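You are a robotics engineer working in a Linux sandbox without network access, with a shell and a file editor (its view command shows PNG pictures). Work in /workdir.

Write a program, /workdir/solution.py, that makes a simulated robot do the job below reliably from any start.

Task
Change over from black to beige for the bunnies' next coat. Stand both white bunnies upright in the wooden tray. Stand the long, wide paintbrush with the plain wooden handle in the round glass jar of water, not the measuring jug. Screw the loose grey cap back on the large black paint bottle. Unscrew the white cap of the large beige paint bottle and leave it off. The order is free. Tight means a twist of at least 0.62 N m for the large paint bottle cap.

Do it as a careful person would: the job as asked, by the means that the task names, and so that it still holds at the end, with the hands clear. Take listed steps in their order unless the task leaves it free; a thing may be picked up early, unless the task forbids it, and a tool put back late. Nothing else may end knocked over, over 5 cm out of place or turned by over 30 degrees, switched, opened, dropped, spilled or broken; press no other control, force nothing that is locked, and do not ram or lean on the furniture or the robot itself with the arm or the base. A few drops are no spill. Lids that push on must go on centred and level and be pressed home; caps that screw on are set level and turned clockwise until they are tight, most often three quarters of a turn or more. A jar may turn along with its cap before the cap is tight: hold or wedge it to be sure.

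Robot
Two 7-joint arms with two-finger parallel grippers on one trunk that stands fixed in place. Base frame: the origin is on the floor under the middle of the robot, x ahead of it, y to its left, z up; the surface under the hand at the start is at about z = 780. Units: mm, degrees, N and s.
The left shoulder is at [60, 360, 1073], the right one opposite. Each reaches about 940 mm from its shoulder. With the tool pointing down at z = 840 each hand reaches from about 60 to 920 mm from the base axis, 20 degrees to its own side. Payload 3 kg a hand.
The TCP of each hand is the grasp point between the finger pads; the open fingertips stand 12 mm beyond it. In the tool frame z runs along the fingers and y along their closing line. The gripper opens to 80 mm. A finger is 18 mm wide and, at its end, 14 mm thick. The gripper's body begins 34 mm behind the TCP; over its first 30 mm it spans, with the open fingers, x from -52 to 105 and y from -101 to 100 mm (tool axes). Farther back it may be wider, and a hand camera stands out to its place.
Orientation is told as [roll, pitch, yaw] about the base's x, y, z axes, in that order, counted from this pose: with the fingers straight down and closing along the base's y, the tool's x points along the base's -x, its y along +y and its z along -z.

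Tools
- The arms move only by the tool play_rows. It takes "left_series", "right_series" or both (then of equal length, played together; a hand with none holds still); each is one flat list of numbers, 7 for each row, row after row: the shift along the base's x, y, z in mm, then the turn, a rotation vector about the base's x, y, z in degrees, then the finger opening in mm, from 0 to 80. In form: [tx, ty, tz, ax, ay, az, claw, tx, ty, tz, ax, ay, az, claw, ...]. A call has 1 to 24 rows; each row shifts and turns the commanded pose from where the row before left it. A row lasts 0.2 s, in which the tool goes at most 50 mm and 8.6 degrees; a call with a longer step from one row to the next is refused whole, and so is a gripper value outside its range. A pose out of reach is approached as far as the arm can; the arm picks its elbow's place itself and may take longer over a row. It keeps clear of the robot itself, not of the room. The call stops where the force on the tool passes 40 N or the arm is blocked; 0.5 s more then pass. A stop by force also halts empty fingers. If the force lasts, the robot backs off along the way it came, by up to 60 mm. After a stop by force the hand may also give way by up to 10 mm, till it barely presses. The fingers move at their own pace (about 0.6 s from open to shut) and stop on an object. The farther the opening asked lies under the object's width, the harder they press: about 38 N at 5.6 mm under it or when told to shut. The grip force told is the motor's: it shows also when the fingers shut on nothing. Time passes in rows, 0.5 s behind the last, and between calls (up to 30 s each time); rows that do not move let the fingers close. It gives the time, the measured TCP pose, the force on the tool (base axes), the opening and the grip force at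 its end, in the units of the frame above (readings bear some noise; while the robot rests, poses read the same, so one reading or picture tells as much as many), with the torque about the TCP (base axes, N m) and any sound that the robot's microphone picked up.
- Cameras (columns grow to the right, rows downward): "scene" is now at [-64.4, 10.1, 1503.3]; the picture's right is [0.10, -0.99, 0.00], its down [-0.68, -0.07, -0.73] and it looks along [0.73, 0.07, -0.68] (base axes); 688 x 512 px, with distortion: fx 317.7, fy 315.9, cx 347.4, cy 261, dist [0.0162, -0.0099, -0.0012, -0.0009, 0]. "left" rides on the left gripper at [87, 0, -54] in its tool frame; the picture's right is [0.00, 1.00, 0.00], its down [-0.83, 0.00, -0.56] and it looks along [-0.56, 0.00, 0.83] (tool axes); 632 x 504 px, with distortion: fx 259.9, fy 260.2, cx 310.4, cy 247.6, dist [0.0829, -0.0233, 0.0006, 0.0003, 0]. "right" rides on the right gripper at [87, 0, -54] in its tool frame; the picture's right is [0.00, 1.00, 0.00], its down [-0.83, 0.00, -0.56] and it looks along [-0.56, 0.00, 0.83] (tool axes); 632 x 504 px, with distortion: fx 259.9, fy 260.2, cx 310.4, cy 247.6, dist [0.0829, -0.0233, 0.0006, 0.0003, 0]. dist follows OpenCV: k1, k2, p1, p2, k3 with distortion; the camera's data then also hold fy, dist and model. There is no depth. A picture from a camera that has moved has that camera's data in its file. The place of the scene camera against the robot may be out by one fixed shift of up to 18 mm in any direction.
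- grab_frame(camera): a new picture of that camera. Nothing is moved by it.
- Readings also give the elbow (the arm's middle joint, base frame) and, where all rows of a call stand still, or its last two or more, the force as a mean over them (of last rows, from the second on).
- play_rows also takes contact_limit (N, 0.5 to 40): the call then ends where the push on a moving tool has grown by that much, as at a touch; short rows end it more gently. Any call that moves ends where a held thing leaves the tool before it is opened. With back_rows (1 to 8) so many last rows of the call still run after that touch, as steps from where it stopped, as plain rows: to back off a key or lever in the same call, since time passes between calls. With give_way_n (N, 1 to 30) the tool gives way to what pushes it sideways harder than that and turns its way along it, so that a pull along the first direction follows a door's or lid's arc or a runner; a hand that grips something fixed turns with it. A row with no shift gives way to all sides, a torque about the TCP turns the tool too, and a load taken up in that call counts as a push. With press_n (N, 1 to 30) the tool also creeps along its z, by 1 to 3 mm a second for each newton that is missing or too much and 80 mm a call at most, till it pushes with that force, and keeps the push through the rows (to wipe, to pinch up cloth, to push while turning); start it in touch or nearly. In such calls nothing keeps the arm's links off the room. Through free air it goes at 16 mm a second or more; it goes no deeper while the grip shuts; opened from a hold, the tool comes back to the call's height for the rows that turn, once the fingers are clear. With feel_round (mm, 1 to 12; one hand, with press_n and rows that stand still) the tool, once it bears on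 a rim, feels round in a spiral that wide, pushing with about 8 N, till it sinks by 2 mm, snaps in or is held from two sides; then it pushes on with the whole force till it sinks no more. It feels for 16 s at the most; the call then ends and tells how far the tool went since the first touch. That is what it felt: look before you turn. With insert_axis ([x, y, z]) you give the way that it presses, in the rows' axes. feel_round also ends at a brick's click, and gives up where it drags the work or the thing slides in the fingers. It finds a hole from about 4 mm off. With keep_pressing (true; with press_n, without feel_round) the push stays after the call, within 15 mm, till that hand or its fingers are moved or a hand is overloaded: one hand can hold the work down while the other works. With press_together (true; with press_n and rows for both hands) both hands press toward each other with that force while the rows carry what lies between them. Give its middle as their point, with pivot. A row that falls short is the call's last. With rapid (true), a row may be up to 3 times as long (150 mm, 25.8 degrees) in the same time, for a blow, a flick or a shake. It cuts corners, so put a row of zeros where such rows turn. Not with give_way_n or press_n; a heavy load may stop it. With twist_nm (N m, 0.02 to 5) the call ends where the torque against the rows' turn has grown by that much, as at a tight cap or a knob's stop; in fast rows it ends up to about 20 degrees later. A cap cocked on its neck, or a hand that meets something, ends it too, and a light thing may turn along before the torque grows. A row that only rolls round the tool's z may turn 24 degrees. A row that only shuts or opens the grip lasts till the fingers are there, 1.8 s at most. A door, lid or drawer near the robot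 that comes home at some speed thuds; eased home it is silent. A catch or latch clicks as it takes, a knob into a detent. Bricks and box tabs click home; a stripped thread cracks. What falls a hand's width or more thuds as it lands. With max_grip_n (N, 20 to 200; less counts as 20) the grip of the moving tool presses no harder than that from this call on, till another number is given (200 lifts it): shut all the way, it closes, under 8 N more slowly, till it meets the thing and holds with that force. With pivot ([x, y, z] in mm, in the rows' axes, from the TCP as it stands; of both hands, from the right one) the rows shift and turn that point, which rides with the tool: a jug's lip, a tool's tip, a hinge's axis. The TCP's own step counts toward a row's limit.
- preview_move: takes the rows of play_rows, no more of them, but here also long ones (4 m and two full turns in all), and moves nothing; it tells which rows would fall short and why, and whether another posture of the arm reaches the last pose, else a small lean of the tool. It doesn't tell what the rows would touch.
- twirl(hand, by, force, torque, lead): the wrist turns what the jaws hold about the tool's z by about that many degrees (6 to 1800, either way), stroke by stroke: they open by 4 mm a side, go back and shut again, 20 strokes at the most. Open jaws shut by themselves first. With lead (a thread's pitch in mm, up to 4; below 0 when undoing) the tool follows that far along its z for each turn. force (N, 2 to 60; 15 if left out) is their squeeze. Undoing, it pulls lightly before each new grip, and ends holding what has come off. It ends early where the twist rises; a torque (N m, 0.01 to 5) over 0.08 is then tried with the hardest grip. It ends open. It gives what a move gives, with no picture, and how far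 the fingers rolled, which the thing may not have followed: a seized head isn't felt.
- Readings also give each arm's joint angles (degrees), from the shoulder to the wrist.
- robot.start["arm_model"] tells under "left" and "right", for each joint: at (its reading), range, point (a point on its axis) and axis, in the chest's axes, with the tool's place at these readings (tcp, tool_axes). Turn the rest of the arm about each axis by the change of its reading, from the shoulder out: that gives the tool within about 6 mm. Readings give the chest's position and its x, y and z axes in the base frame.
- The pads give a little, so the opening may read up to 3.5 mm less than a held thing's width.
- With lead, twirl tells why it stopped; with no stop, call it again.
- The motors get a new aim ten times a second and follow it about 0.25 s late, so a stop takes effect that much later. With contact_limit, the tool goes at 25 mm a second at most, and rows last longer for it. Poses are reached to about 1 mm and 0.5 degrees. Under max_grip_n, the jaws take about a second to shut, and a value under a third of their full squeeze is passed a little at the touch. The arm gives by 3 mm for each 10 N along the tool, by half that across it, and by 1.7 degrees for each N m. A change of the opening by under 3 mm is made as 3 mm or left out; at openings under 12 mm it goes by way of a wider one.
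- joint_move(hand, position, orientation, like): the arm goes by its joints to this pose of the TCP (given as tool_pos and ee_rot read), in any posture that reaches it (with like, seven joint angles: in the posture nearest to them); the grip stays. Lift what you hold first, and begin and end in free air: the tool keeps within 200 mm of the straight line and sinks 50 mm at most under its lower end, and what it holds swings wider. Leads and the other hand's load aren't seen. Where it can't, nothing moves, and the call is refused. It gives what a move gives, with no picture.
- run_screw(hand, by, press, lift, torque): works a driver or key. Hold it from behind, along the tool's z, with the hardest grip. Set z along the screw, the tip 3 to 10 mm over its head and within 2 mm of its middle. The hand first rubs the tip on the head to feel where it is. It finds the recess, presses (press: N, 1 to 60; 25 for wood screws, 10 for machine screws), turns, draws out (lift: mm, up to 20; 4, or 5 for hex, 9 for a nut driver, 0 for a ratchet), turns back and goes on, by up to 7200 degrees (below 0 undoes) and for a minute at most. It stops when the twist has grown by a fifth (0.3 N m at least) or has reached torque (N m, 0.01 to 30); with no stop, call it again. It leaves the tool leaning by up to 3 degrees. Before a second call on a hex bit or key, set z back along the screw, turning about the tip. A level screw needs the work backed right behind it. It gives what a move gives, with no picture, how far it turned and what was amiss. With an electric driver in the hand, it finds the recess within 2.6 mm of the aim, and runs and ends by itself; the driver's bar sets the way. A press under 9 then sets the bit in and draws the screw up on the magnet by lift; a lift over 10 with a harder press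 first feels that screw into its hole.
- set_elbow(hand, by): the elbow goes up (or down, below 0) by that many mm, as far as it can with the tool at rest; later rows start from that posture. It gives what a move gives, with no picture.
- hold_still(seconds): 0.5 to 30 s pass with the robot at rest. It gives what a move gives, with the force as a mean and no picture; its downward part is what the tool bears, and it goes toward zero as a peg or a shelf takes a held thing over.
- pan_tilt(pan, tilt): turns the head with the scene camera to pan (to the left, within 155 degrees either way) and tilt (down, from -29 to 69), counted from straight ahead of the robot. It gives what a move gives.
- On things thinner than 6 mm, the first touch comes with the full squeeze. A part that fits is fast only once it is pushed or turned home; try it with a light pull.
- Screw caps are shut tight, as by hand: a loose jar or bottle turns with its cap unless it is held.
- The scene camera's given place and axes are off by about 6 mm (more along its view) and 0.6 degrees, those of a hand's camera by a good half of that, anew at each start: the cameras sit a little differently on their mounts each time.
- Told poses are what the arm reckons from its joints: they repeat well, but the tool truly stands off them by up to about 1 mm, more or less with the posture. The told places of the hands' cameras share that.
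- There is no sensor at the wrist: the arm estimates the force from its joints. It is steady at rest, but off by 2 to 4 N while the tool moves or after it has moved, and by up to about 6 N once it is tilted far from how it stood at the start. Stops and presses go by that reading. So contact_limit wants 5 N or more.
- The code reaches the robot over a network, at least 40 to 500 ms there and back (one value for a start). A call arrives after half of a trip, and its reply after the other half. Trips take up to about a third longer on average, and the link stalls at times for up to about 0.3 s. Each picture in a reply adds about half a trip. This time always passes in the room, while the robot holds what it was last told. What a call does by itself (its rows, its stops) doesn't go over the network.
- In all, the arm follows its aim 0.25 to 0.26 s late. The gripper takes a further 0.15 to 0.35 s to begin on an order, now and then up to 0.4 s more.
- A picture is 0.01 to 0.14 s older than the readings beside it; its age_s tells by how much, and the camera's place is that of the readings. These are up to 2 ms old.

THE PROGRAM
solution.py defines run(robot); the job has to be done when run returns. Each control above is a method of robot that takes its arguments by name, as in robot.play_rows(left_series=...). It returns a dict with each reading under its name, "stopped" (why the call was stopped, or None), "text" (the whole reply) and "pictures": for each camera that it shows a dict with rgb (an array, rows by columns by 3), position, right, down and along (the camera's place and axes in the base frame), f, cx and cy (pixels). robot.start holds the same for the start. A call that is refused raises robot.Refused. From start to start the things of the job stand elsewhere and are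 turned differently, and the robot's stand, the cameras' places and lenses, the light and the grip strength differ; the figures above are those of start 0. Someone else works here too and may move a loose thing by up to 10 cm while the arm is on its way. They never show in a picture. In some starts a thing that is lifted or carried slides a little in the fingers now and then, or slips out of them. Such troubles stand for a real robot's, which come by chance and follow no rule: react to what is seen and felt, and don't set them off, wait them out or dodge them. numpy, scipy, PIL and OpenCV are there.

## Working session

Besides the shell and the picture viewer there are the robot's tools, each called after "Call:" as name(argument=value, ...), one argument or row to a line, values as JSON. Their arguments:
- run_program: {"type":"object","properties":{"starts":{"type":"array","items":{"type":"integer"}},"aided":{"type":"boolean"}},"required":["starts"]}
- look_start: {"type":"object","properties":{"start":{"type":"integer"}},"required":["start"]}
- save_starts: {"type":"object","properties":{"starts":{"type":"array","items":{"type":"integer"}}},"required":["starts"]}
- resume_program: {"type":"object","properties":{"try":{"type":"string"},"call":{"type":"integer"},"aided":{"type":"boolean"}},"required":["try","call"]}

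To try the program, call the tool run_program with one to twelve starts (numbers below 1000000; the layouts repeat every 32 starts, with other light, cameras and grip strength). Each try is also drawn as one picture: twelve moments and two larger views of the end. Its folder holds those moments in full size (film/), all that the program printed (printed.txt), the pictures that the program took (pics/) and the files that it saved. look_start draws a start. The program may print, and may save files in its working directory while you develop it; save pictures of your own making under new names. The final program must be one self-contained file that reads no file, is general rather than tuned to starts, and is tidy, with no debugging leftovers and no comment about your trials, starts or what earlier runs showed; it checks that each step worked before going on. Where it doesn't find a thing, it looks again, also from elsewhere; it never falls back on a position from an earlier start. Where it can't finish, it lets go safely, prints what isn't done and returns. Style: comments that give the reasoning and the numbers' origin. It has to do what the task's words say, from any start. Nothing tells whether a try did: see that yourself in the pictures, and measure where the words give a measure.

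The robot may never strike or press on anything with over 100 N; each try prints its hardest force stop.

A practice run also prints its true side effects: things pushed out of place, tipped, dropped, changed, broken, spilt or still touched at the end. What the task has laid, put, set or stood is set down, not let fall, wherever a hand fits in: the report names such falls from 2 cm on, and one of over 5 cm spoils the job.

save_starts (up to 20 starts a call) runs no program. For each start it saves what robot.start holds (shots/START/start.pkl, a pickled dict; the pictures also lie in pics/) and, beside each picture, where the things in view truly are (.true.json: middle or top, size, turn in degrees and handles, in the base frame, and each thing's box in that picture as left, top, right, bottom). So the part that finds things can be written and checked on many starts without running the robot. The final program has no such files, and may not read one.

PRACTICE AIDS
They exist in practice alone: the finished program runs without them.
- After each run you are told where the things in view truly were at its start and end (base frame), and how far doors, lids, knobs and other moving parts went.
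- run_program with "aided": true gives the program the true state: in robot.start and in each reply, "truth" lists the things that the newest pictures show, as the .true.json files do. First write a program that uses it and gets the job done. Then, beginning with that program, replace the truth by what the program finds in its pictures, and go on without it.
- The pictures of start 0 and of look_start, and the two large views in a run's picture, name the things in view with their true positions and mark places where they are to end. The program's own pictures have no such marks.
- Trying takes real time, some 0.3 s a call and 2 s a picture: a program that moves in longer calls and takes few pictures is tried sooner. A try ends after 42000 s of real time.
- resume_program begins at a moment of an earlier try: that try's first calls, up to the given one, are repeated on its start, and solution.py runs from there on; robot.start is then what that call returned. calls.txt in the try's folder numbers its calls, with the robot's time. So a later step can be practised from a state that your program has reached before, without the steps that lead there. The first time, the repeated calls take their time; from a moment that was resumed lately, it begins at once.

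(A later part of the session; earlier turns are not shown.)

View /workdir/v/a.png

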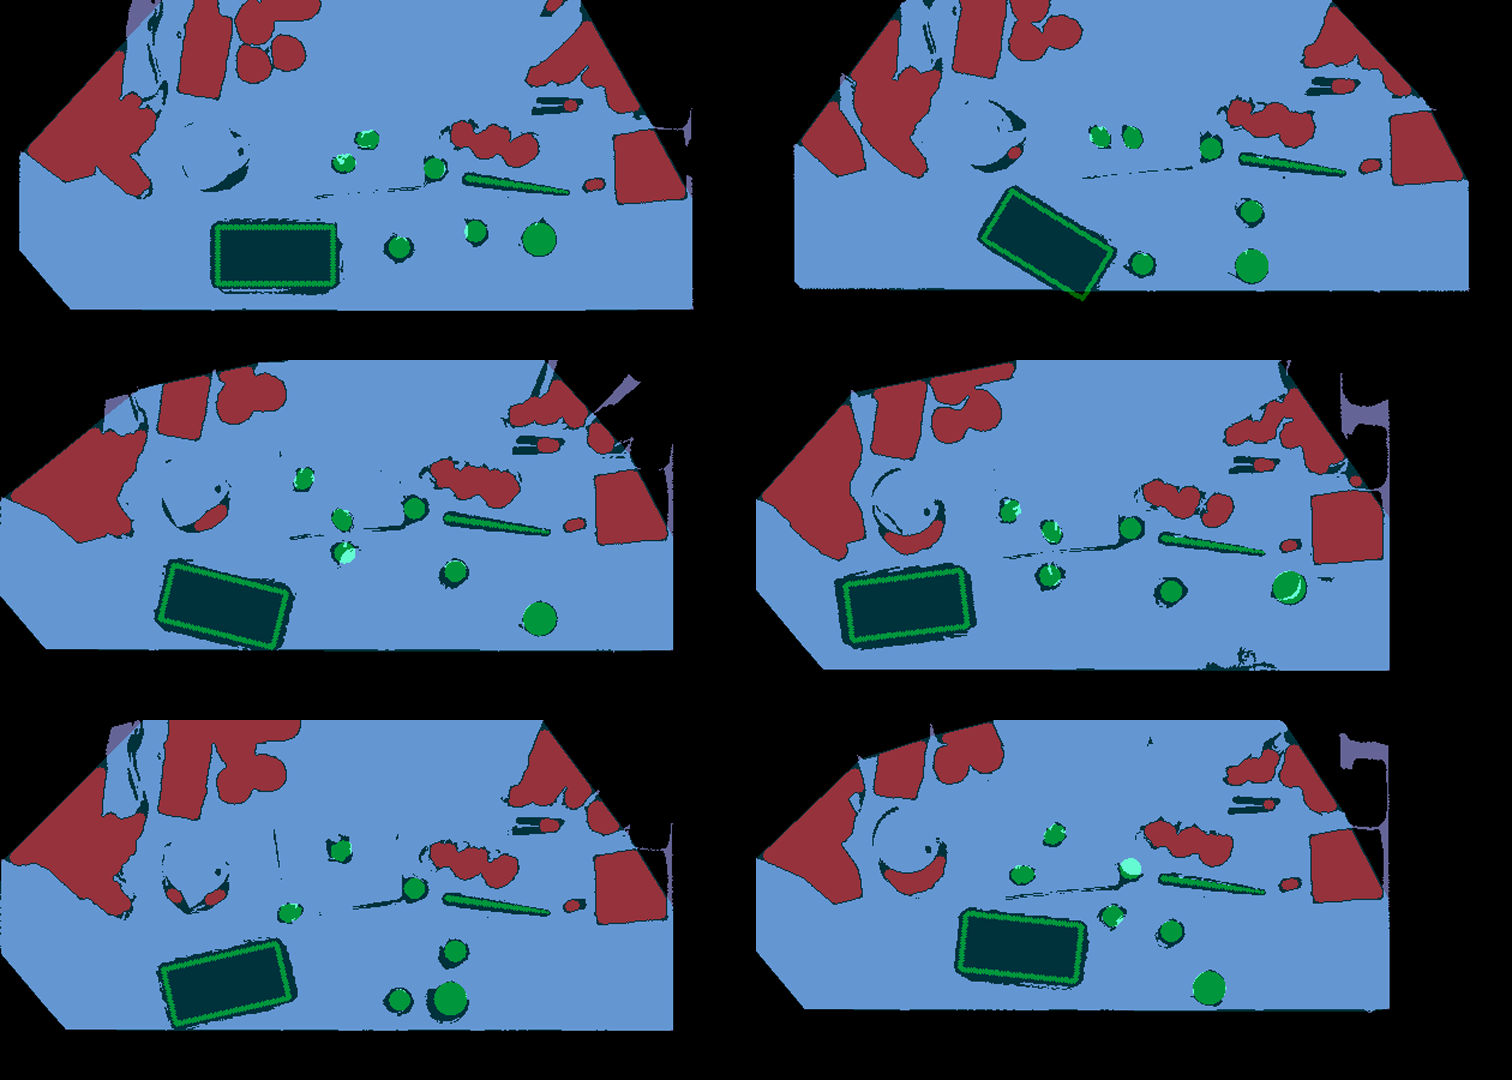

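```bash
cd /workdir && ls . src dev runs | head -120 && cat src/p0.py
```

```text
.:
dev
mont.py
pics
runs
shots
solution.py
src
start0
summ.py
v

dev:
base.py
bun.npy
bun2.npy
bunviews.py
calib.py
cam.py
colours.py
data.py
e1.py
e2.py
e3.py
e4.py
e5.py
e6.py
evalp.py
fit3.txt
fitbun.py
fitbun2.py
fitbun3.py
hull.npy
kin.py
lib.py
motion0.py
padmean.npy
pads.py
pads2.py
pads3.py
rests.py
t.py

runs:
003_start0
004_start0
005_start0
006_start0
007_start11
007_start5
008_start12
008_start22
009_start12
010_start0
010_start1
010_start13
010_start2
010_start5
010_start7

src:
p0.py
p1.py
p2.py
"""Change the paint over from black to beige.

Both bunnies go into the tray, the grey cap is screwed onto the black bottle, the
white cap comes off the beige bottle and the wide brush is stood in the water jar.

Things are found with the hand cameras by matching simple models of their colours
and outlines. Every grasp is chosen from a family of grasps by how much room it
leaves round the hand and how far the joints stay from their limits. A step that
goes wrong raises Trouble; the hands then let go, the bench is surveyed again and
the step is begun anew.

Units are mm, degrees and N. A pose is a 4 x 4 matrix in the base frame.
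"""
from functools import cached_property
from itertools import product

import cv2
import numpy as np
from scipy import ndimage
from scipy.optimize import minimize
from scipy.spatial.transform import Rotation

TABLE = 780.0                       # height of the bench top
OPEN = 80.0                         # widest opening of the fingers
DOWN = np.diag([-1.0, 1.0, -1.0])   # tool axes with the fingers straight down
UP = np.array([0.0, 0.0, 1.0])


class Trouble(Exception):
    """A step did not go as planned."""


# ------------------------------------------------------------------ geometry

def turn(x=0.0, y=0.0, z=0.0):
    """Rotation matrix of a rotation vector in degrees."""
    return Rotation.from_rotvec([x, y, z], degrees=True).as_matrix()


def turn_between(a, b):
    """Rotation vector in degrees that takes the axes of pose a to those of b."""
    return Rotation.from_matrix(b[:3, :3] @ a[:3, :3].T).as_rotvec(degrees=True)


def pose(place=(0, 0, 0), axes=np.eye(3)):
    matrix = np.eye(4)
    matrix[:3, :3], matrix[:3, 3] = axes, place
    return matrix


def raised(start, by):
    return pose(by * UP) @ start


def upright_tool(xy, z, yaw):
    return pose([xy[0], xy[1], z], turn(z=yaw) @ DOWN)


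def apply(matrix, points):
    return np.asarray(points) @ matrix[:3, :3].T + matrix[:3, 3]


def unit(vectors):
    vectors = np.asarray(vectors, float)
    return vectors / np.maximum(np.linalg.norm(vectors, axis=-1, keepdims=True), 1e-9)


def heading(degrees):
    """Level unit vector(s) with that azimuth."""
    angle = np.radians(degrees)
    return np.stack([np.cos(angle), np.sin(angle), 0 * angle], -1)


def azimuth(vector):
    return np.degrees(np.arctan2(vector[1], vector[0]))


def apart(a, b):
    """Level distance between two poses."""
    return np.linalg.norm(a[:2, 3] - b[:2, 3])


def lean_of(axis):
    """Rotation vector of the shortest turn that takes the vertical to this axis."""
    return unit(np.cross(UP, axis)) * np.degrees(np.arccos(np.clip(axis[2], -1, 1)))


def grid(*axes):
    """All combinations of the given coordinates, one point a row."""
    return np.stack(np.meshgrid(*axes, indexing="ij"), -1).reshape(-1, len(axes))
```

```bash
cd /workdir && cat src/p1.py
```

```text
# ------------------------------------------------------------------- pictures

# A hand camera's nominal pose in the tool frame (columns: right, down, along).
MOUNT = pose([87, 0, -54], np.array([[0, -0.827, -0.562], [1, 0, 0], [0, -0.562, 0.827]]))

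# Sharp edges of the dark pad at +y with the fingers open, in the tool frame, as
# measured in hand pictures. Each runs with the dark side to its right.
PAD_EDGES = [((9, 40.5, 9.3), (9, 48, 9.3)), ((9, 49, 8), (9, 49, -4.5)),
             ((6, 48.4, -5), (-8, 48.4, -5)), ((-9, 47.5, -4.8), (-9, 41.5, -4.8)),
             ((-9, 40.6, -3.5), (-9, 40.3, -0.5)), ((-8, 39.9, 9.8), (-4, 39.8, 10.2))]


# Tints (see View.tints) of the materials, and how far light and shade move them.
TINTS = {
    "plaster": ((-0.20, 0.015, -0.050), (0.30, 0.022, 0.022)),
    "grey": ((-0.22, -0.070, 0.050), (0.25, 0.028, 0.024)),
    "white": ((-0.10, 0.000, -0.010), (0.25, 0.030, 0.030)),
    "shade": ((-0.50, 0.000, -0.010), (0.20, 0.030, 0.030)),
    "water": ((-0.30, -0.050, 0.003), (0.25, 0.022, 0.022)),
    "pine": ((-0.15, 0.070, -0.170), (0.30, 0.040, 0.060)),
    "bamboo": ((-0.35, 0.145, -0.290), (0.30, 0.050, 0.080)),
    "beige": ((-0.60, 0.160, -0.270), (0.35, 0.080, 0.140)),
    "teal": ((-1.10, -0.650, -0.080), (0.50, 0.300, 0.120)),
    "black": ((-2.90, 0.000, 0.000), (0.80, 0.400, 0.400)),
}


def sample(image, pixels):
    """Bilinear look-up of an image at an array (rows, columns, 2) of pixel places."""
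    return np.concatenate([cv2.remap(image, pixels[i:i + 30000], None, cv2.INTER_LINEAR)
                           for i in range(0, len(pixels), 30000)])      # remap's size limit


class View:
    """A hand camera's picture, freed of lens distortion, and the pose it was taken from."""

    def __init__(self, picture, tool, opening, mount=MOUNT):
        self.lens = np.array([[picture["f"], 0, picture["cx"]],
                              [0, picture.get("fy", picture["f"]), picture["cy"]], [0, 0, 1]])
        self.size = picture["rgb"].shape[1::-1]
        maps = cv2.initUndistortRectifyMap(self.lens, np.array(picture.get("dist", [0.0] * 5)),
                                           None, self.lens, self.size, cv2.CV_32FC1)
        self.rgb = cv2.remap(np.ascontiguousarray(picture["rgb"]), *maps, cv2.INTER_CUBIC)
        self.inside = cv2.remap(np.ones(self.size[::-1], np.uint8), *maps, cv2.INTER_NEAREST)
        self.tool, self.opening, self.mount = tool, opening, mount
        self.likeness = {}

    @property
    def eye(self):
        return apply(self.tool, self.mount[:3, 3])

    def pixels(self, points, shifts=np.zeros((1, 3))):
        """Pixel places (shift, point, 2) of points of the base frame, moved by each shift."""
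        matrix = self.lens @ (self.tool @ self.mount)[:3, :3].T
        rays = (((points - self.eye) @ matrix.T).astype(np.float32)
                + (shifts @ matrix.T).astype(np.float32)[:, None])
        return np.clip(rays[..., :2] / np.maximum(rays[..., 2:], 1e-3), -9999, 9999)

    @cached_property
    def clear(self):
        """1 where the picture shows the room, 0 where it shows the hand itself."""
        mask, gap = self.inside.copy(), self.opening / 2
        parts = [grid([-19, 19], [-60, 60], [-33, -50]), grid([12, 19], [-104, 104], [-33, -36])]
        for side in (1, -1):
            tip = grid([-9, 9], side * np.array([gap, gap + 14]), [-6, 10])
            root = grid([-11, 11], side * np.array([gap + 4, gap + 27]), [-34])
            parts += [tip, np.vstack([tip[::2], root])]
        for corners in parts:
            outline = cv2.convexHull(self.pixels(apply(self.tool, corners))[0].astype(np.int32))
            cv2.fillConvexPoly(mask, outline, 0)
        return cv2.erode(mask, np.ones((9, 9), np.uint8)).astype(np.float32)

    @cached_property
    def tints(self):
        """Log brightness, redness and blueness, all nought for the bare bench."""
        logs = np.log(cv2.GaussianBlur(self.rgb + np.float32(8), (0, 0), 1.0))
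        red, green, blue = logs.transpose(2, 0, 1)
        tints = np.dstack([logs.mean(2), red - green, blue - green])
        # The bench is the bulk of what is light and nearly grey, whatever the colour cast.
        shown = tints[::4, ::4][self.clear[::4, ::4] > 0]
        pale = shown[np.abs(shown[:, 1] - shown[:, 2]) < 0.3]
        pale = pale if len(pale) else shown
        return tints - np.median(pale[pale[:, 0] >= np.percentile(pale[:, 0], 40)], 0)

    def like(self, material):
        """How much each pixel looks like the material (0 to 1), and self.clear."""
        if material not in self.likeness:
            middle, spread = np.float32(TINTS[material])
            match = np.exp(-0.5 * (((self.tints - middle) / spread) ** 2).sum(2))
            self.likeness[material] = np.dstack([match * self.clear, self.clear])
        return self.likeness[material]

    @cached_property
    def bare(self):
        """1 in the wide, smooth, bench-coloured parts of the picture."""
        light, red, blue = cv2.GaussianBlur(self.tints, (0, 0), 1.2).transpose(2, 0, 1)
        slope = np.hypot(cv2.Sobel(light, -1, 1, 0), cv2.Sobel(light, -1, 0, 1)) / 8
        plain = (light > -0.7) & (np.hypot(red, blue) < 0.035) & (slope < 0.018) & (self.clear > 0)
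        _, labels, stats, _ = cv2.connectedComponentsWithStats(np.uint8(plain), connectivity=4)
        # The white top of the banding wheel is the largest smooth patch that is not bench.
        return np.uint8(plain & (stats[labels, cv2.CC_STAT_AREA] > 15000))

    @cached_property
    def edges(self):
        """Edge strength times (cos, sin) of twice the edge normal's angle, and self.clear.

        Twice the angle makes light-to-dark and dark-to-light alike. Strength is
        taken against the surroundings, so that the faint rim of a white thing
        counts nearly as much as print on a label.
        """
        image = cv2.GaussianBlur(np.log(self.rgb + np.float32(40)), (0, 0), 0.9)
        dx, dy = (cv2.Sobel(image, -1, *order) for order in ((1, 0), (0, 1)))
        cos, sin = (dx * dx - dy * dy).sum(2), (2 * dx * dy).sum(2)
        strength = np.sqrt(np.hypot(cos, sin)) + 1e-6
        grain = np.median(strength[self.clear > 0])
        weight = self.clear / strength / (cv2.GaussianBlur(strength, (0, 0), 3) + 2.5 * grain)
        return np.dstack([cos * weight, sin * weight, self.clear])


def calibrate_mount(views):
    """Find where a hand camera really sits from where it shows the open finger pads."""
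    steps = np.linspace(0, 1, 6)[:, None]
    points = np.vstack([np.array(a) + steps * np.subtract(b, a) for a, b in PAD_EDGES])
    ahead = points + np.repeat([unit(np.subtract(b, a)) for a, b in PAD_EDGES], len(steps), 0)
    both = np.vstack([points, points * [1, -1, 1], ahead, ahead * [1, -1, 1]])
    count = 2 * len(points)
    # The median over several pictures blurs the background away and keeps the pads.
    grey = np.median([view.rgb.mean(2) for view in views], 0).astype(np.float32)
    lens = views[0].lens

    def mount_of(change):
        return pose(MOUNT[:3, 3] + change[:3], turn(*change[3:]) @ MOUNT[:3, :3])

    def cost(change, image):
        rays = apply(np.linalg.inv(mount_of(change)), both) @ lens.T
        at = rays[:, :2] / rays[:, 2:]
        normal = unit(at[count:] - at[:count])[:, ::-1] * [1, -1]
        normal[count // 2:] *= -1
        light, dark = ndimage.map_coordinates(
            image, np.moveaxis([at[:count] + normal, at[:count] - normal], 2, 0)[::-1], order=1)
        # The mounts scatter by some 2.5 mm and 0.35 degrees.
        prior = np.sum((change / np.repeat([2.5, 0.35], 3)) ** 2)
        return -np.mean(np.tanh((light - dark) / 60)) + 0.0005 * prior

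    steps = np.arange(-8, 8.1, 1.6)
    coarse = cv2.GaussianBlur(grey, (0, 0), 2.5)
    change = min((np.r_[shift, 0, 0, 0] for shift in grid(steps, steps, steps)),
                 key=lambda c: cost(c, coarse))
    for image in (coarse, cv2.GaussianBlur(grey, (0, 0), 1.0)):
        change = minimize(cost, change, (image,), "BFGS", options={"eps": 0.01}).x
    return mount_of(change)
```

```bash
cd /workdir && cat src/p2.py
```

```text
# --------------------------------------------------------------------- shapes
# Sizes were measured in rectified close views. A shape's origin is under its middle.

def ring(radius, z, count=12):
    return radius * heading(np.arange(count) * 360 / count) + z * UP


def strokes(corners, pitch=4.0):
    """Points along a polyline, and the step from each to the next."""
    points, steps = [], []
    for a, b in zip(np.array(corners, float), np.array(corners[1:], float)):
        count = int(np.ceil(np.linalg.norm(b - a) / pitch))
        points.append(a + (np.arange(count)[:, None] + 0.5) / count * (b - a))
        steps.append(np.tile((b - a) / count, (count, 1)))
    return np.vstack(points), np.vstack(steps)


class Shape:
    """What a kind of thing looks like and how much room it takes.

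    probes: (material, points, bulge, weight). The material shows (or, with a weight
        below nought, does not show) that far from the points towards the camera.
    balls: rows of x, y, z, radius that together fill the thing's top side.
    """
    rests = [np.eye(4)]     # the ways it can lie on the bench
    yaws = [0]              # the turns about the vertical that look different
    pitch = 5               # grid pitch of the search by colour
    turned_probes = False   # whether the search by colour has to try the yaws too

    def __init__(self, probes, balls, least):
        self.probes, self.balls, self.least = probes, np.array(balls, float), least

    def outline(self, eye):
        """Points on the edges that show from the eye, and a step along the edge at each."""
        raise NotImplementedError


class Round(Shape):
    """A thing with a vertical axis: whole rings, rings whose near half shows, and a wall."""

    def __init__(self, whole, near, wall, probes, least):
        self.whole, self.near, self.wall = whole, near, wall
        radius, _, top = wall
        super().__init__(probes, [(0, 0, max(top, *(z for _, z in whole)) - radius, radius)], least)

    def outline(self, eye):
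        lines = []
        for radius, z in self.whole:
            lines.append(strokes(radius * heading(np.linspace(0, 360, 37)) + z * UP, 99))
        radius, foot, top = self.wall
        reach = np.linalg.norm(eye[:2])
        if reach > radius + 5:
            half = np.degrees(np.arccos(radius / reach))
            rim = heading(azimuth(eye) + np.linspace(-half, half, 15))
            lines += [strokes(r * rim + z * UP, 99) for r, z in self.near]
            lines += [strokes([radius * u + foot * UP, radius * u + top * UP]) for u in rim[[0, -1]]]
        return [np.vstack(part) for part in zip(*lines)]


class Tray(Shape):
    FLOOR = 5
    yaws, pitch, turned_probes = np.arange(0, 180, 6), 10, True

    def __init__(self):
        self.rim = self.frame(149, 74, 21, 6)
        super().__init__(
            [("bamboo", grid([-125, -60, 0, 60, 125], [-50, 0, 50], [10]), 0, 1),
             ("bamboo", self.frame(170, 95, 10, 50)[0], 0, -1)],
            [(*point, 6) for point in self.frame(145, 70, 16, 5)[0]], least=(0.35, 0.5))

    @staticmethod
    def frame(x, y, z, pitch):
        return strokes([(x, y, z), (-x, y, z), (-x, -y, z), (x, -y, z), (x, y, z)], pitch)

    def outline(self, eye):
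        return self.rim


class Brush(Shape):
    """x runs towards the bristles: pale handle to 70, ferrule to 107, pale bristles."""
    TIP, AXIS = 130, 5.5
    yaws, pitch, turned_probes = np.arange(0, 360, 3), 4, True

    def __init__(self):
        self.line, self.steps = strokes([(-128, 0, 3), (self.TIP, 0, 7)], 5)
        self.radii = np.interp(self.line[:, 0], [-128, -60, 20, 100, 130], [2.5, 4.8, 6.5, 6.5, 7])
        super().__init__(
            [("pine", grid([-110, -90, -45, -25, -5, 15, 55], [0], [self.AXIS]), 0, 0.75),
             ("pine", grid([114, 123], [0], [self.AXIS]), 0, 0.25),
             ("pine", grid([-145, 82, 97, 145], [0], [self.AXIS]), 0, -0.8),
             ("white", grid([-70, 0, 70], [-20, 20], [0]), 0, 0.4),
             ("pine", grid([-70, 0, 70], [-20, 20], [0]), 0, -0.7)],
            np.c_[self.line, self.radii], least=(0.6, 0.45))

    def outline(self, eye):
        aside = unit(np.cross(self.steps, eye - self.line)) * self.radii[:, None]
        lines = [(self.line + aside, self.steps), (self.line - aside, self.steps)]
        lines += [strokes([(x, -7, 8), (x, 7, 8)], 3) for x in (71, 107, self.TIP)]
        return [np.vstack(part) for part in zip(*lines)]


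class Bunny(Shape):
    """A bunny as ellipsoids; x runs from its nose to its tail."""
    PARTS = np.array([  # middle, half axes, rotation vector
        [5.8, 0, 11.2, 20.4, 17.3, 17.2, 0, -10, 0],        # body
        [-12.7, 0, 31.3, 14.9, 13.6, 11.6, 0, -20, 0],      # head
        [-1.1, -3.5, 47.3, 6.4, 3.7, 12.7, -3, 1, 4],       # upright ear
        [3.2, 4.1, 41.8, 6, 3.9, 10, -10, 31, -15],         # bent ear
        [7.6, 0.3, 45.2, 5.9, 8.9, 3.8, -11, 28, 26],
        [-9.4, 12.2, 4.9, 10.1, 4.8, 5.6, 0, -8, -5],       # feet
        [-9.4, -12.2, 4.9, 10.1, 4.8, 5.6, 0, -8, 5],
        [24.4, 0, 14.8, 4.9, 5.6, 4.8, 0, 0, 0]])           # tail
    # The directions that point down where that model lies stably: on its base, on
    # either side and on its face.
    DOWNS = [(0, 0, -1), (0.1, 0.97, 0.21), (0.1, -0.96, 0.26), (-0.95, 0, -0.31)]
    yaws = np.arange(0, 360, 15)

    def __init__(self):
        self.middles = self.PARTS[:, :3]
        self.forms = np.array([turn(*part[6:]) * part[3:6] for part in self.PARTS])
        self.inverses = np.linalg.inv(self.forms)
        self.rests = [np.eye(4)]
        for down in unit(self.DOWNS[1:]):
            axes = turn(*lean_of(-down)).T
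            depth = np.max(self.middles @ down + np.linalg.norm(down @ self.forms, axis=1))
            self.rests.append(pose([*-(axes @ [0, 0, 25])[:2], depth], axes))
        super().__init__(
            [("plaster", ring(7, 20, 5), 0, 1), ("plaster", ring(52, 10), 0, -1)],
            np.c_[self.middles, self.PARTS[:, 3:6].max(1)], least=(0.15, 0.3))

    def outline(self, eye):
        # In the space where an ellipsoid is the unit ball its outline is a great circle.
        sight = unit(np.einsum("kij,kj->ki", self.inverses, eye - self.middles))
        a = unit(np.cross(sight, [0.3, 0.5, 0.1]))
        b = np.cross(sight, a)
        part = np.repeat(np.arange(len(a)), np.round(self.PARTS[:, 3:6].sum(1) * 0.7).astype(int))
        pitch = 2 * np.pi / np.bincount(part)[part, None]
        angle = np.cumsum(pitch, 0)
        cos, sin, forms = np.cos(angle), np.sin(angle), self.forms[part]
        points = self.middles[part] + np.einsum("nij,nj->ni", forms, cos * a[part] + sin * b[part])
        steps = pitch * np.einsum("nij,nj->ni", forms, cos * b[part] - sin * a[part])
        local = np.einsum("kij,nkj->nki", self.inverses, points[:, None] - self.middles)
        nearest = local + np.maximum(0, -(local * sight).sum(2))[..., None] * sight
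        shows = (np.linalg.norm(nearest, axis=2).min(1) > 0.999) & (points[:, 2] > 0)
        return points[shows], steps[shows]


def cap_shape(material):
    around = ("shade", ring(27, 0), 0, 1) if material == "white" else (material, ring(42, 24), 0, -0.7)
    return Round(whole=[(24.5, 22)], near=[(26.5, 0)], wall=(26, 2, 21), least=(0.4, 0.55),
                 probes=[(material, ring(13, 24, 8), 0, 1), around])


def bottle_shape(paint, cap=None):
    """A large bottle: the paint's colour on the label, a teal band above it, a mouth or a cap."""
    other = "beige" if paint == "black" else "black"
    label = grid([0], [0], [40, 60, 80])
    probes = [(paint, label, 25, 0.4), (other, label, 25, -0.4), (paint, ring(50, 50), 0, -0.5),
              ("teal", grid([0], [0], [104, 114]), 25, 0.4),
              (cap or paint, ring(9, 150 if cap else 143, 6), 0, 0.4)]
    return Round(whole=[(24, 150)] if cap else [(17.5, 143)], near=[(25.5, 99), (25.5, 119)],
                 wall=(25.5, 10, 147 if cap else 122), probes=probes, least=(0.35, 0.6))


BUNNY, TRAY, BRUSH = Bunny(), Tray(), Brush()
GREY_CAP, WHITE_CAP = cap_shape("grey"), cap_shape("white")
BLACK_OPEN, BLACK_CAPPED = bottle_shape("black"), bottle_shape("black", "grey")
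BEIGE_OPEN, BEIGE_CAPPED = bottle_shape("beige"), bottle_shape("beige", "white")
# The jar shows both sides of its lip, the water's edge and its foot.
JAR = Round(whole=[(38, 96), (34, 93), (37.5, 44)], near=[(40.5, 4)], wall=(40.5, 10, 80),
            probes=[("water", ring(18, 44, 8), 0, 1), ("water", ring(60, 44), 0, -0.7)],
            least=(0.25, 0.55))


# ------------------------------------------------------------- finding things

def colour_scores(probes, views, place, shifts):
    """How well the colours fit a shape at the place, moved by each of the shifts."""
    score = np.zeros(len(shifts))
    for material, points, bulge, weight in probes:
        sums = np.zeros((len(shifts), 2))
        for view in views:
            towards = unit((view.eye - place[:3, 3] - shifts) * [1, 1, 0]) * bulge
            pixels = view.pixels(apply(place, points), shifts + towards)
            sums += sample(view.like(material), pixels).mean(1)
        score += weight * sums[:, 0] / np.maximum(sums[:, 1], 0.6)
    return score


def edge_scores(shape, views, place, shifts):
    """Mean strength of the edges that run along a shape's outline, for each shift."""
    total, seen, most = np.zeros(len(shifts)), np.zeros(len(shifts)), 1e-9
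    for view in views:
        points, steps = shape.outline(apply(np.linalg.inv(place), view.eye))
        at, ahead = view.pixels(apply(place, np.vstack([points, points + steps / 4]))).reshape(2, -1, 2)
        shows = sample(view.clear, at[None])[0]
        if shows.mean() < 0.3:
            continue
        dx, dy = (ahead - at).T
        length = np.hypot(dx, dy) + 1e-6
        field = sample(view.edges, view.pixels(apply(place, points), shifts))
        total -= field[..., 0] @ ((dx * dx - dy * dy) / length) + field[..., 1] @ (2 * dx * dy / length)
        seen += field[..., 2] @ length
        most = max(most, 0.7 * length[shows > 0].mean() * len(length))
    return total / np.maximum(seen, most)


class Sighting:
    """A shape at a place: its spot on the bench, its yaw and the way that it lies."""

    def __init__(self, shape, spot, yaw=0.0, rest=0, colour=0.0, edges=0.0):
        self.shape, self.spot, self.yaw, self.rest = shape, np.array(spot, float), yaw, rest
        self.colour, self.edges = colour, edges

    @property
    def footing(self):
        return pose(self.spot, turn(z=self.yaw))

    @property
    def pose(self):
        return self.footing @ self.shape.rests[self.rest]

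    @property
    def score(self):
        return self.colour + self.edges

    @property
    def sure(self):
        return self.colour > self.shape.least[0] and self.edges > self.shape.least[1]

    def gap(self, other):
        return np.linalg.norm((self.spot - other.spot)[:2])


def best_near(guess, views, reach, pitch, yaws, rests):
    """The best match on a grid round a guess, over the given yaws and ways to lie."""
    steps = np.arange(-reach, reach + pitch / 2, pitch)
    shifts, shape, best, colours = grid(steps, steps, [0]), guess.shape, None, None
    for yaw, rest in product(yaws, rests):
        trial = Sighting(shape, guess.spot, yaw, rest)
        if colours is None or shape.turned_probes:
            colours = colour_scores(shape.probes, views, trial.footing, shifts)
        edges = edge_scores(shape, views, trial.pose, shifts)
        # Colour tells roughly where the thing is; the edges tell exactly.
        merit = edges + colours * (1 if shape.turned_probes else 0.3)
        i = merit.argmax()
        if best is None or merit[i] > best[0]:
            best = merit[i], Sighting(shape, guess.spot + shifts[i], yaw, rest, colours[i], edges[i])
    return best[1]


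def polish(guess, views, reach=4.0):
    """Close in on the best match near a guess, to a quarter of a millimetre."""
    yaws = guess.shape.yaws
    swing = (yaws[1] - yaws[0]) / 3 if len(yaws) > 1 else 0
    for reach, pitch in ((reach, 1), (1.5, 0.5), (0.5, 0.25)):
        turns = sorted({guess.yaw + swing * pitch * k for k in range(-2, 3)})
        guess = best_near(guess, views, reach, pitch, turns, [guess.rest])
    return guess


def search(shape, views, spots, floor, count=8):
    """Sightings of a shape, best first. Colour picks a few of the spots; edges judge them."""
    spots = np.c_[spots, floor(spots)]
    if shape.turned_probes:
        material, points = shape.probes[0][:2]
        middle = [(material, points.mean(0, keepdims=True) * UP, 0, 1)]
        spots = spots[colour_scores(middle, views, pose(), spots) > 0.25]
    if not len(spots):
        return []
    yaws = shape.yaws if shape.turned_probes else [0]
    scores = np.array([colour_scores(shape.probes, views, pose(axes=turn(z=yaw)), spots)
                       for yaw in yaws])
    found = []
    for _ in range(count):
        k, i = np.unravel_index(scores.argmax(), scores.shape)
        if scores[k, i] < 0.6 * shape.least[0]:
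            break
        scores[:, np.linalg.norm(spots - spots[i], axis=1) < 30] = 0
        turns = yaws[k] + (yaws[1] - yaws[0]) * np.linspace(-2, 2, 13) if len(yaws) > 1 else shape.yaws
        guess = Sighting(shape, spots[i])
        guesses = [best_near(guess, views, 14, 2, turns, [rest]) for rest in range(len(shape.rests))]
        best = max((polish(guess, views) for guess in guesses), key=lambda s: s.score)
        scores[:, np.linalg.norm(spots - best.spot, axis=1) < 30] = 0
        if all(best.gap(other) > 30 or best.score > other.score for other in found):
            found = [other for other in found if best.gap(other) > 30] + [best]
    return sorted(found, key=lambda s: -s.score)


# ------------------------------------------------------------------ the bench

CELL, CORNER, CELLS = 3.0, np.array([100.0, -900.0]), (300, 630)    # the map's grid
CLUTTER_HEIGHT = 42     # that of the cups and the wheel, which stand nearest to the work


def cell_of(points):
    """Map indices of points, as a pair of arrays."""
    index = np.round((np.asarray(points)[..., :2] - CORNER) / CELL).astype(int)
    return tuple(np.moveaxis(np.clip(index, 0, np.subtract(CELLS, 1)), -1, 0))


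def disc(radius):
    return cv2.getStructuringElement(cv2.MORPH_ELLIPSE, (2 * round(radius / CELL) + 1,) * 2)


def height_map(things):
    """Heights above the bench of the given sightings."""
    heights = np.zeros(CELLS, np.float32)
    balls = [(*apply(thing.pose, ball[:3]), ball[3]) for thing in things for ball in thing.shape.balls]
    for x, y, z, radius in sorted(balls, key=lambda ball: ball[2] + ball[3]):
        row, column = np.round(([x, y] - CORNER) / CELL * 16).astype(int).tolist()
        cv2.circle(heights, (column, row), round(radius / CELL * 16), z + radius - TABLE, -1, shift=4)
    return heights


class Bench:
    """Where the bench top is and where it is bare, from views that look down on it."""

    def __init__(self, views):
        points = np.c_[CORNER + CELL * grid(*map(range, CELLS)), np.full(np.prod(CELLS), TABLE)]
        # One view of bare bench settles it: in the others something tall may be in the way.
        self.bare = np.max([sample(view.bare, view.pixels(points).reshape(*CELLS, 2))
                            for view in views], 0)
        closed = cv2.morphologyEx(cv2.erode(self.bare, disc(6)), cv2.MORPH_DILATE, disc(6))
        _, labels, stats, _ = cv2.connectedComponentsWithStats(closed)
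        largest = np.uint8(labels == 1 + stats[1:, cv2.CC_STAT_AREA].argmax())
        top = cv2.fillConvexPoly(0 * largest, cv2.convexHull(cv2.findNonZero(largest)), 1)
        self.inset = cv2.distanceTransform(top, cv2.DIST_L2, 5) * CELL      # from the edge
        self.clutter = np.zeros(CELLS, np.float32)

    def spots(self, pitch, around=None, reach=125):
        """Grid points on the bench, all of them or those near a place."""
        if around is None:
            spots = CORNER + grid(*(np.arange(0, CELL * n, pitch) for n in CELLS))
        else:
            steps = np.arange(-reach, reach + 1, pitch)
            spots = around[:2] + grid(steps, steps)
        return spots[self.inset[cell_of(spots)] > 12]

    def note_clutter(self, known):
        """Take what is neither bare, a known thing, nor a mere line for other things' places."""
        explained = cv2.dilate(np.uint8(height_map(known) > 0), disc(24))
        for thing in known:
            if thing.shape is TRAY:
                cv2.fillConvexPoly(explained, np.array(cell_of(apply(thing.pose, TRAY.rim[0]))[::-1]).T, 1)
        rest = np.uint8((self.bare == 0) & (self.inset > 0) & (explained == 0))
        self.clutter = np.float32(CLUTTER_HEIGHT) * cv2.dilate(cv2.erode(rest, disc(15)), disc(12))
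```

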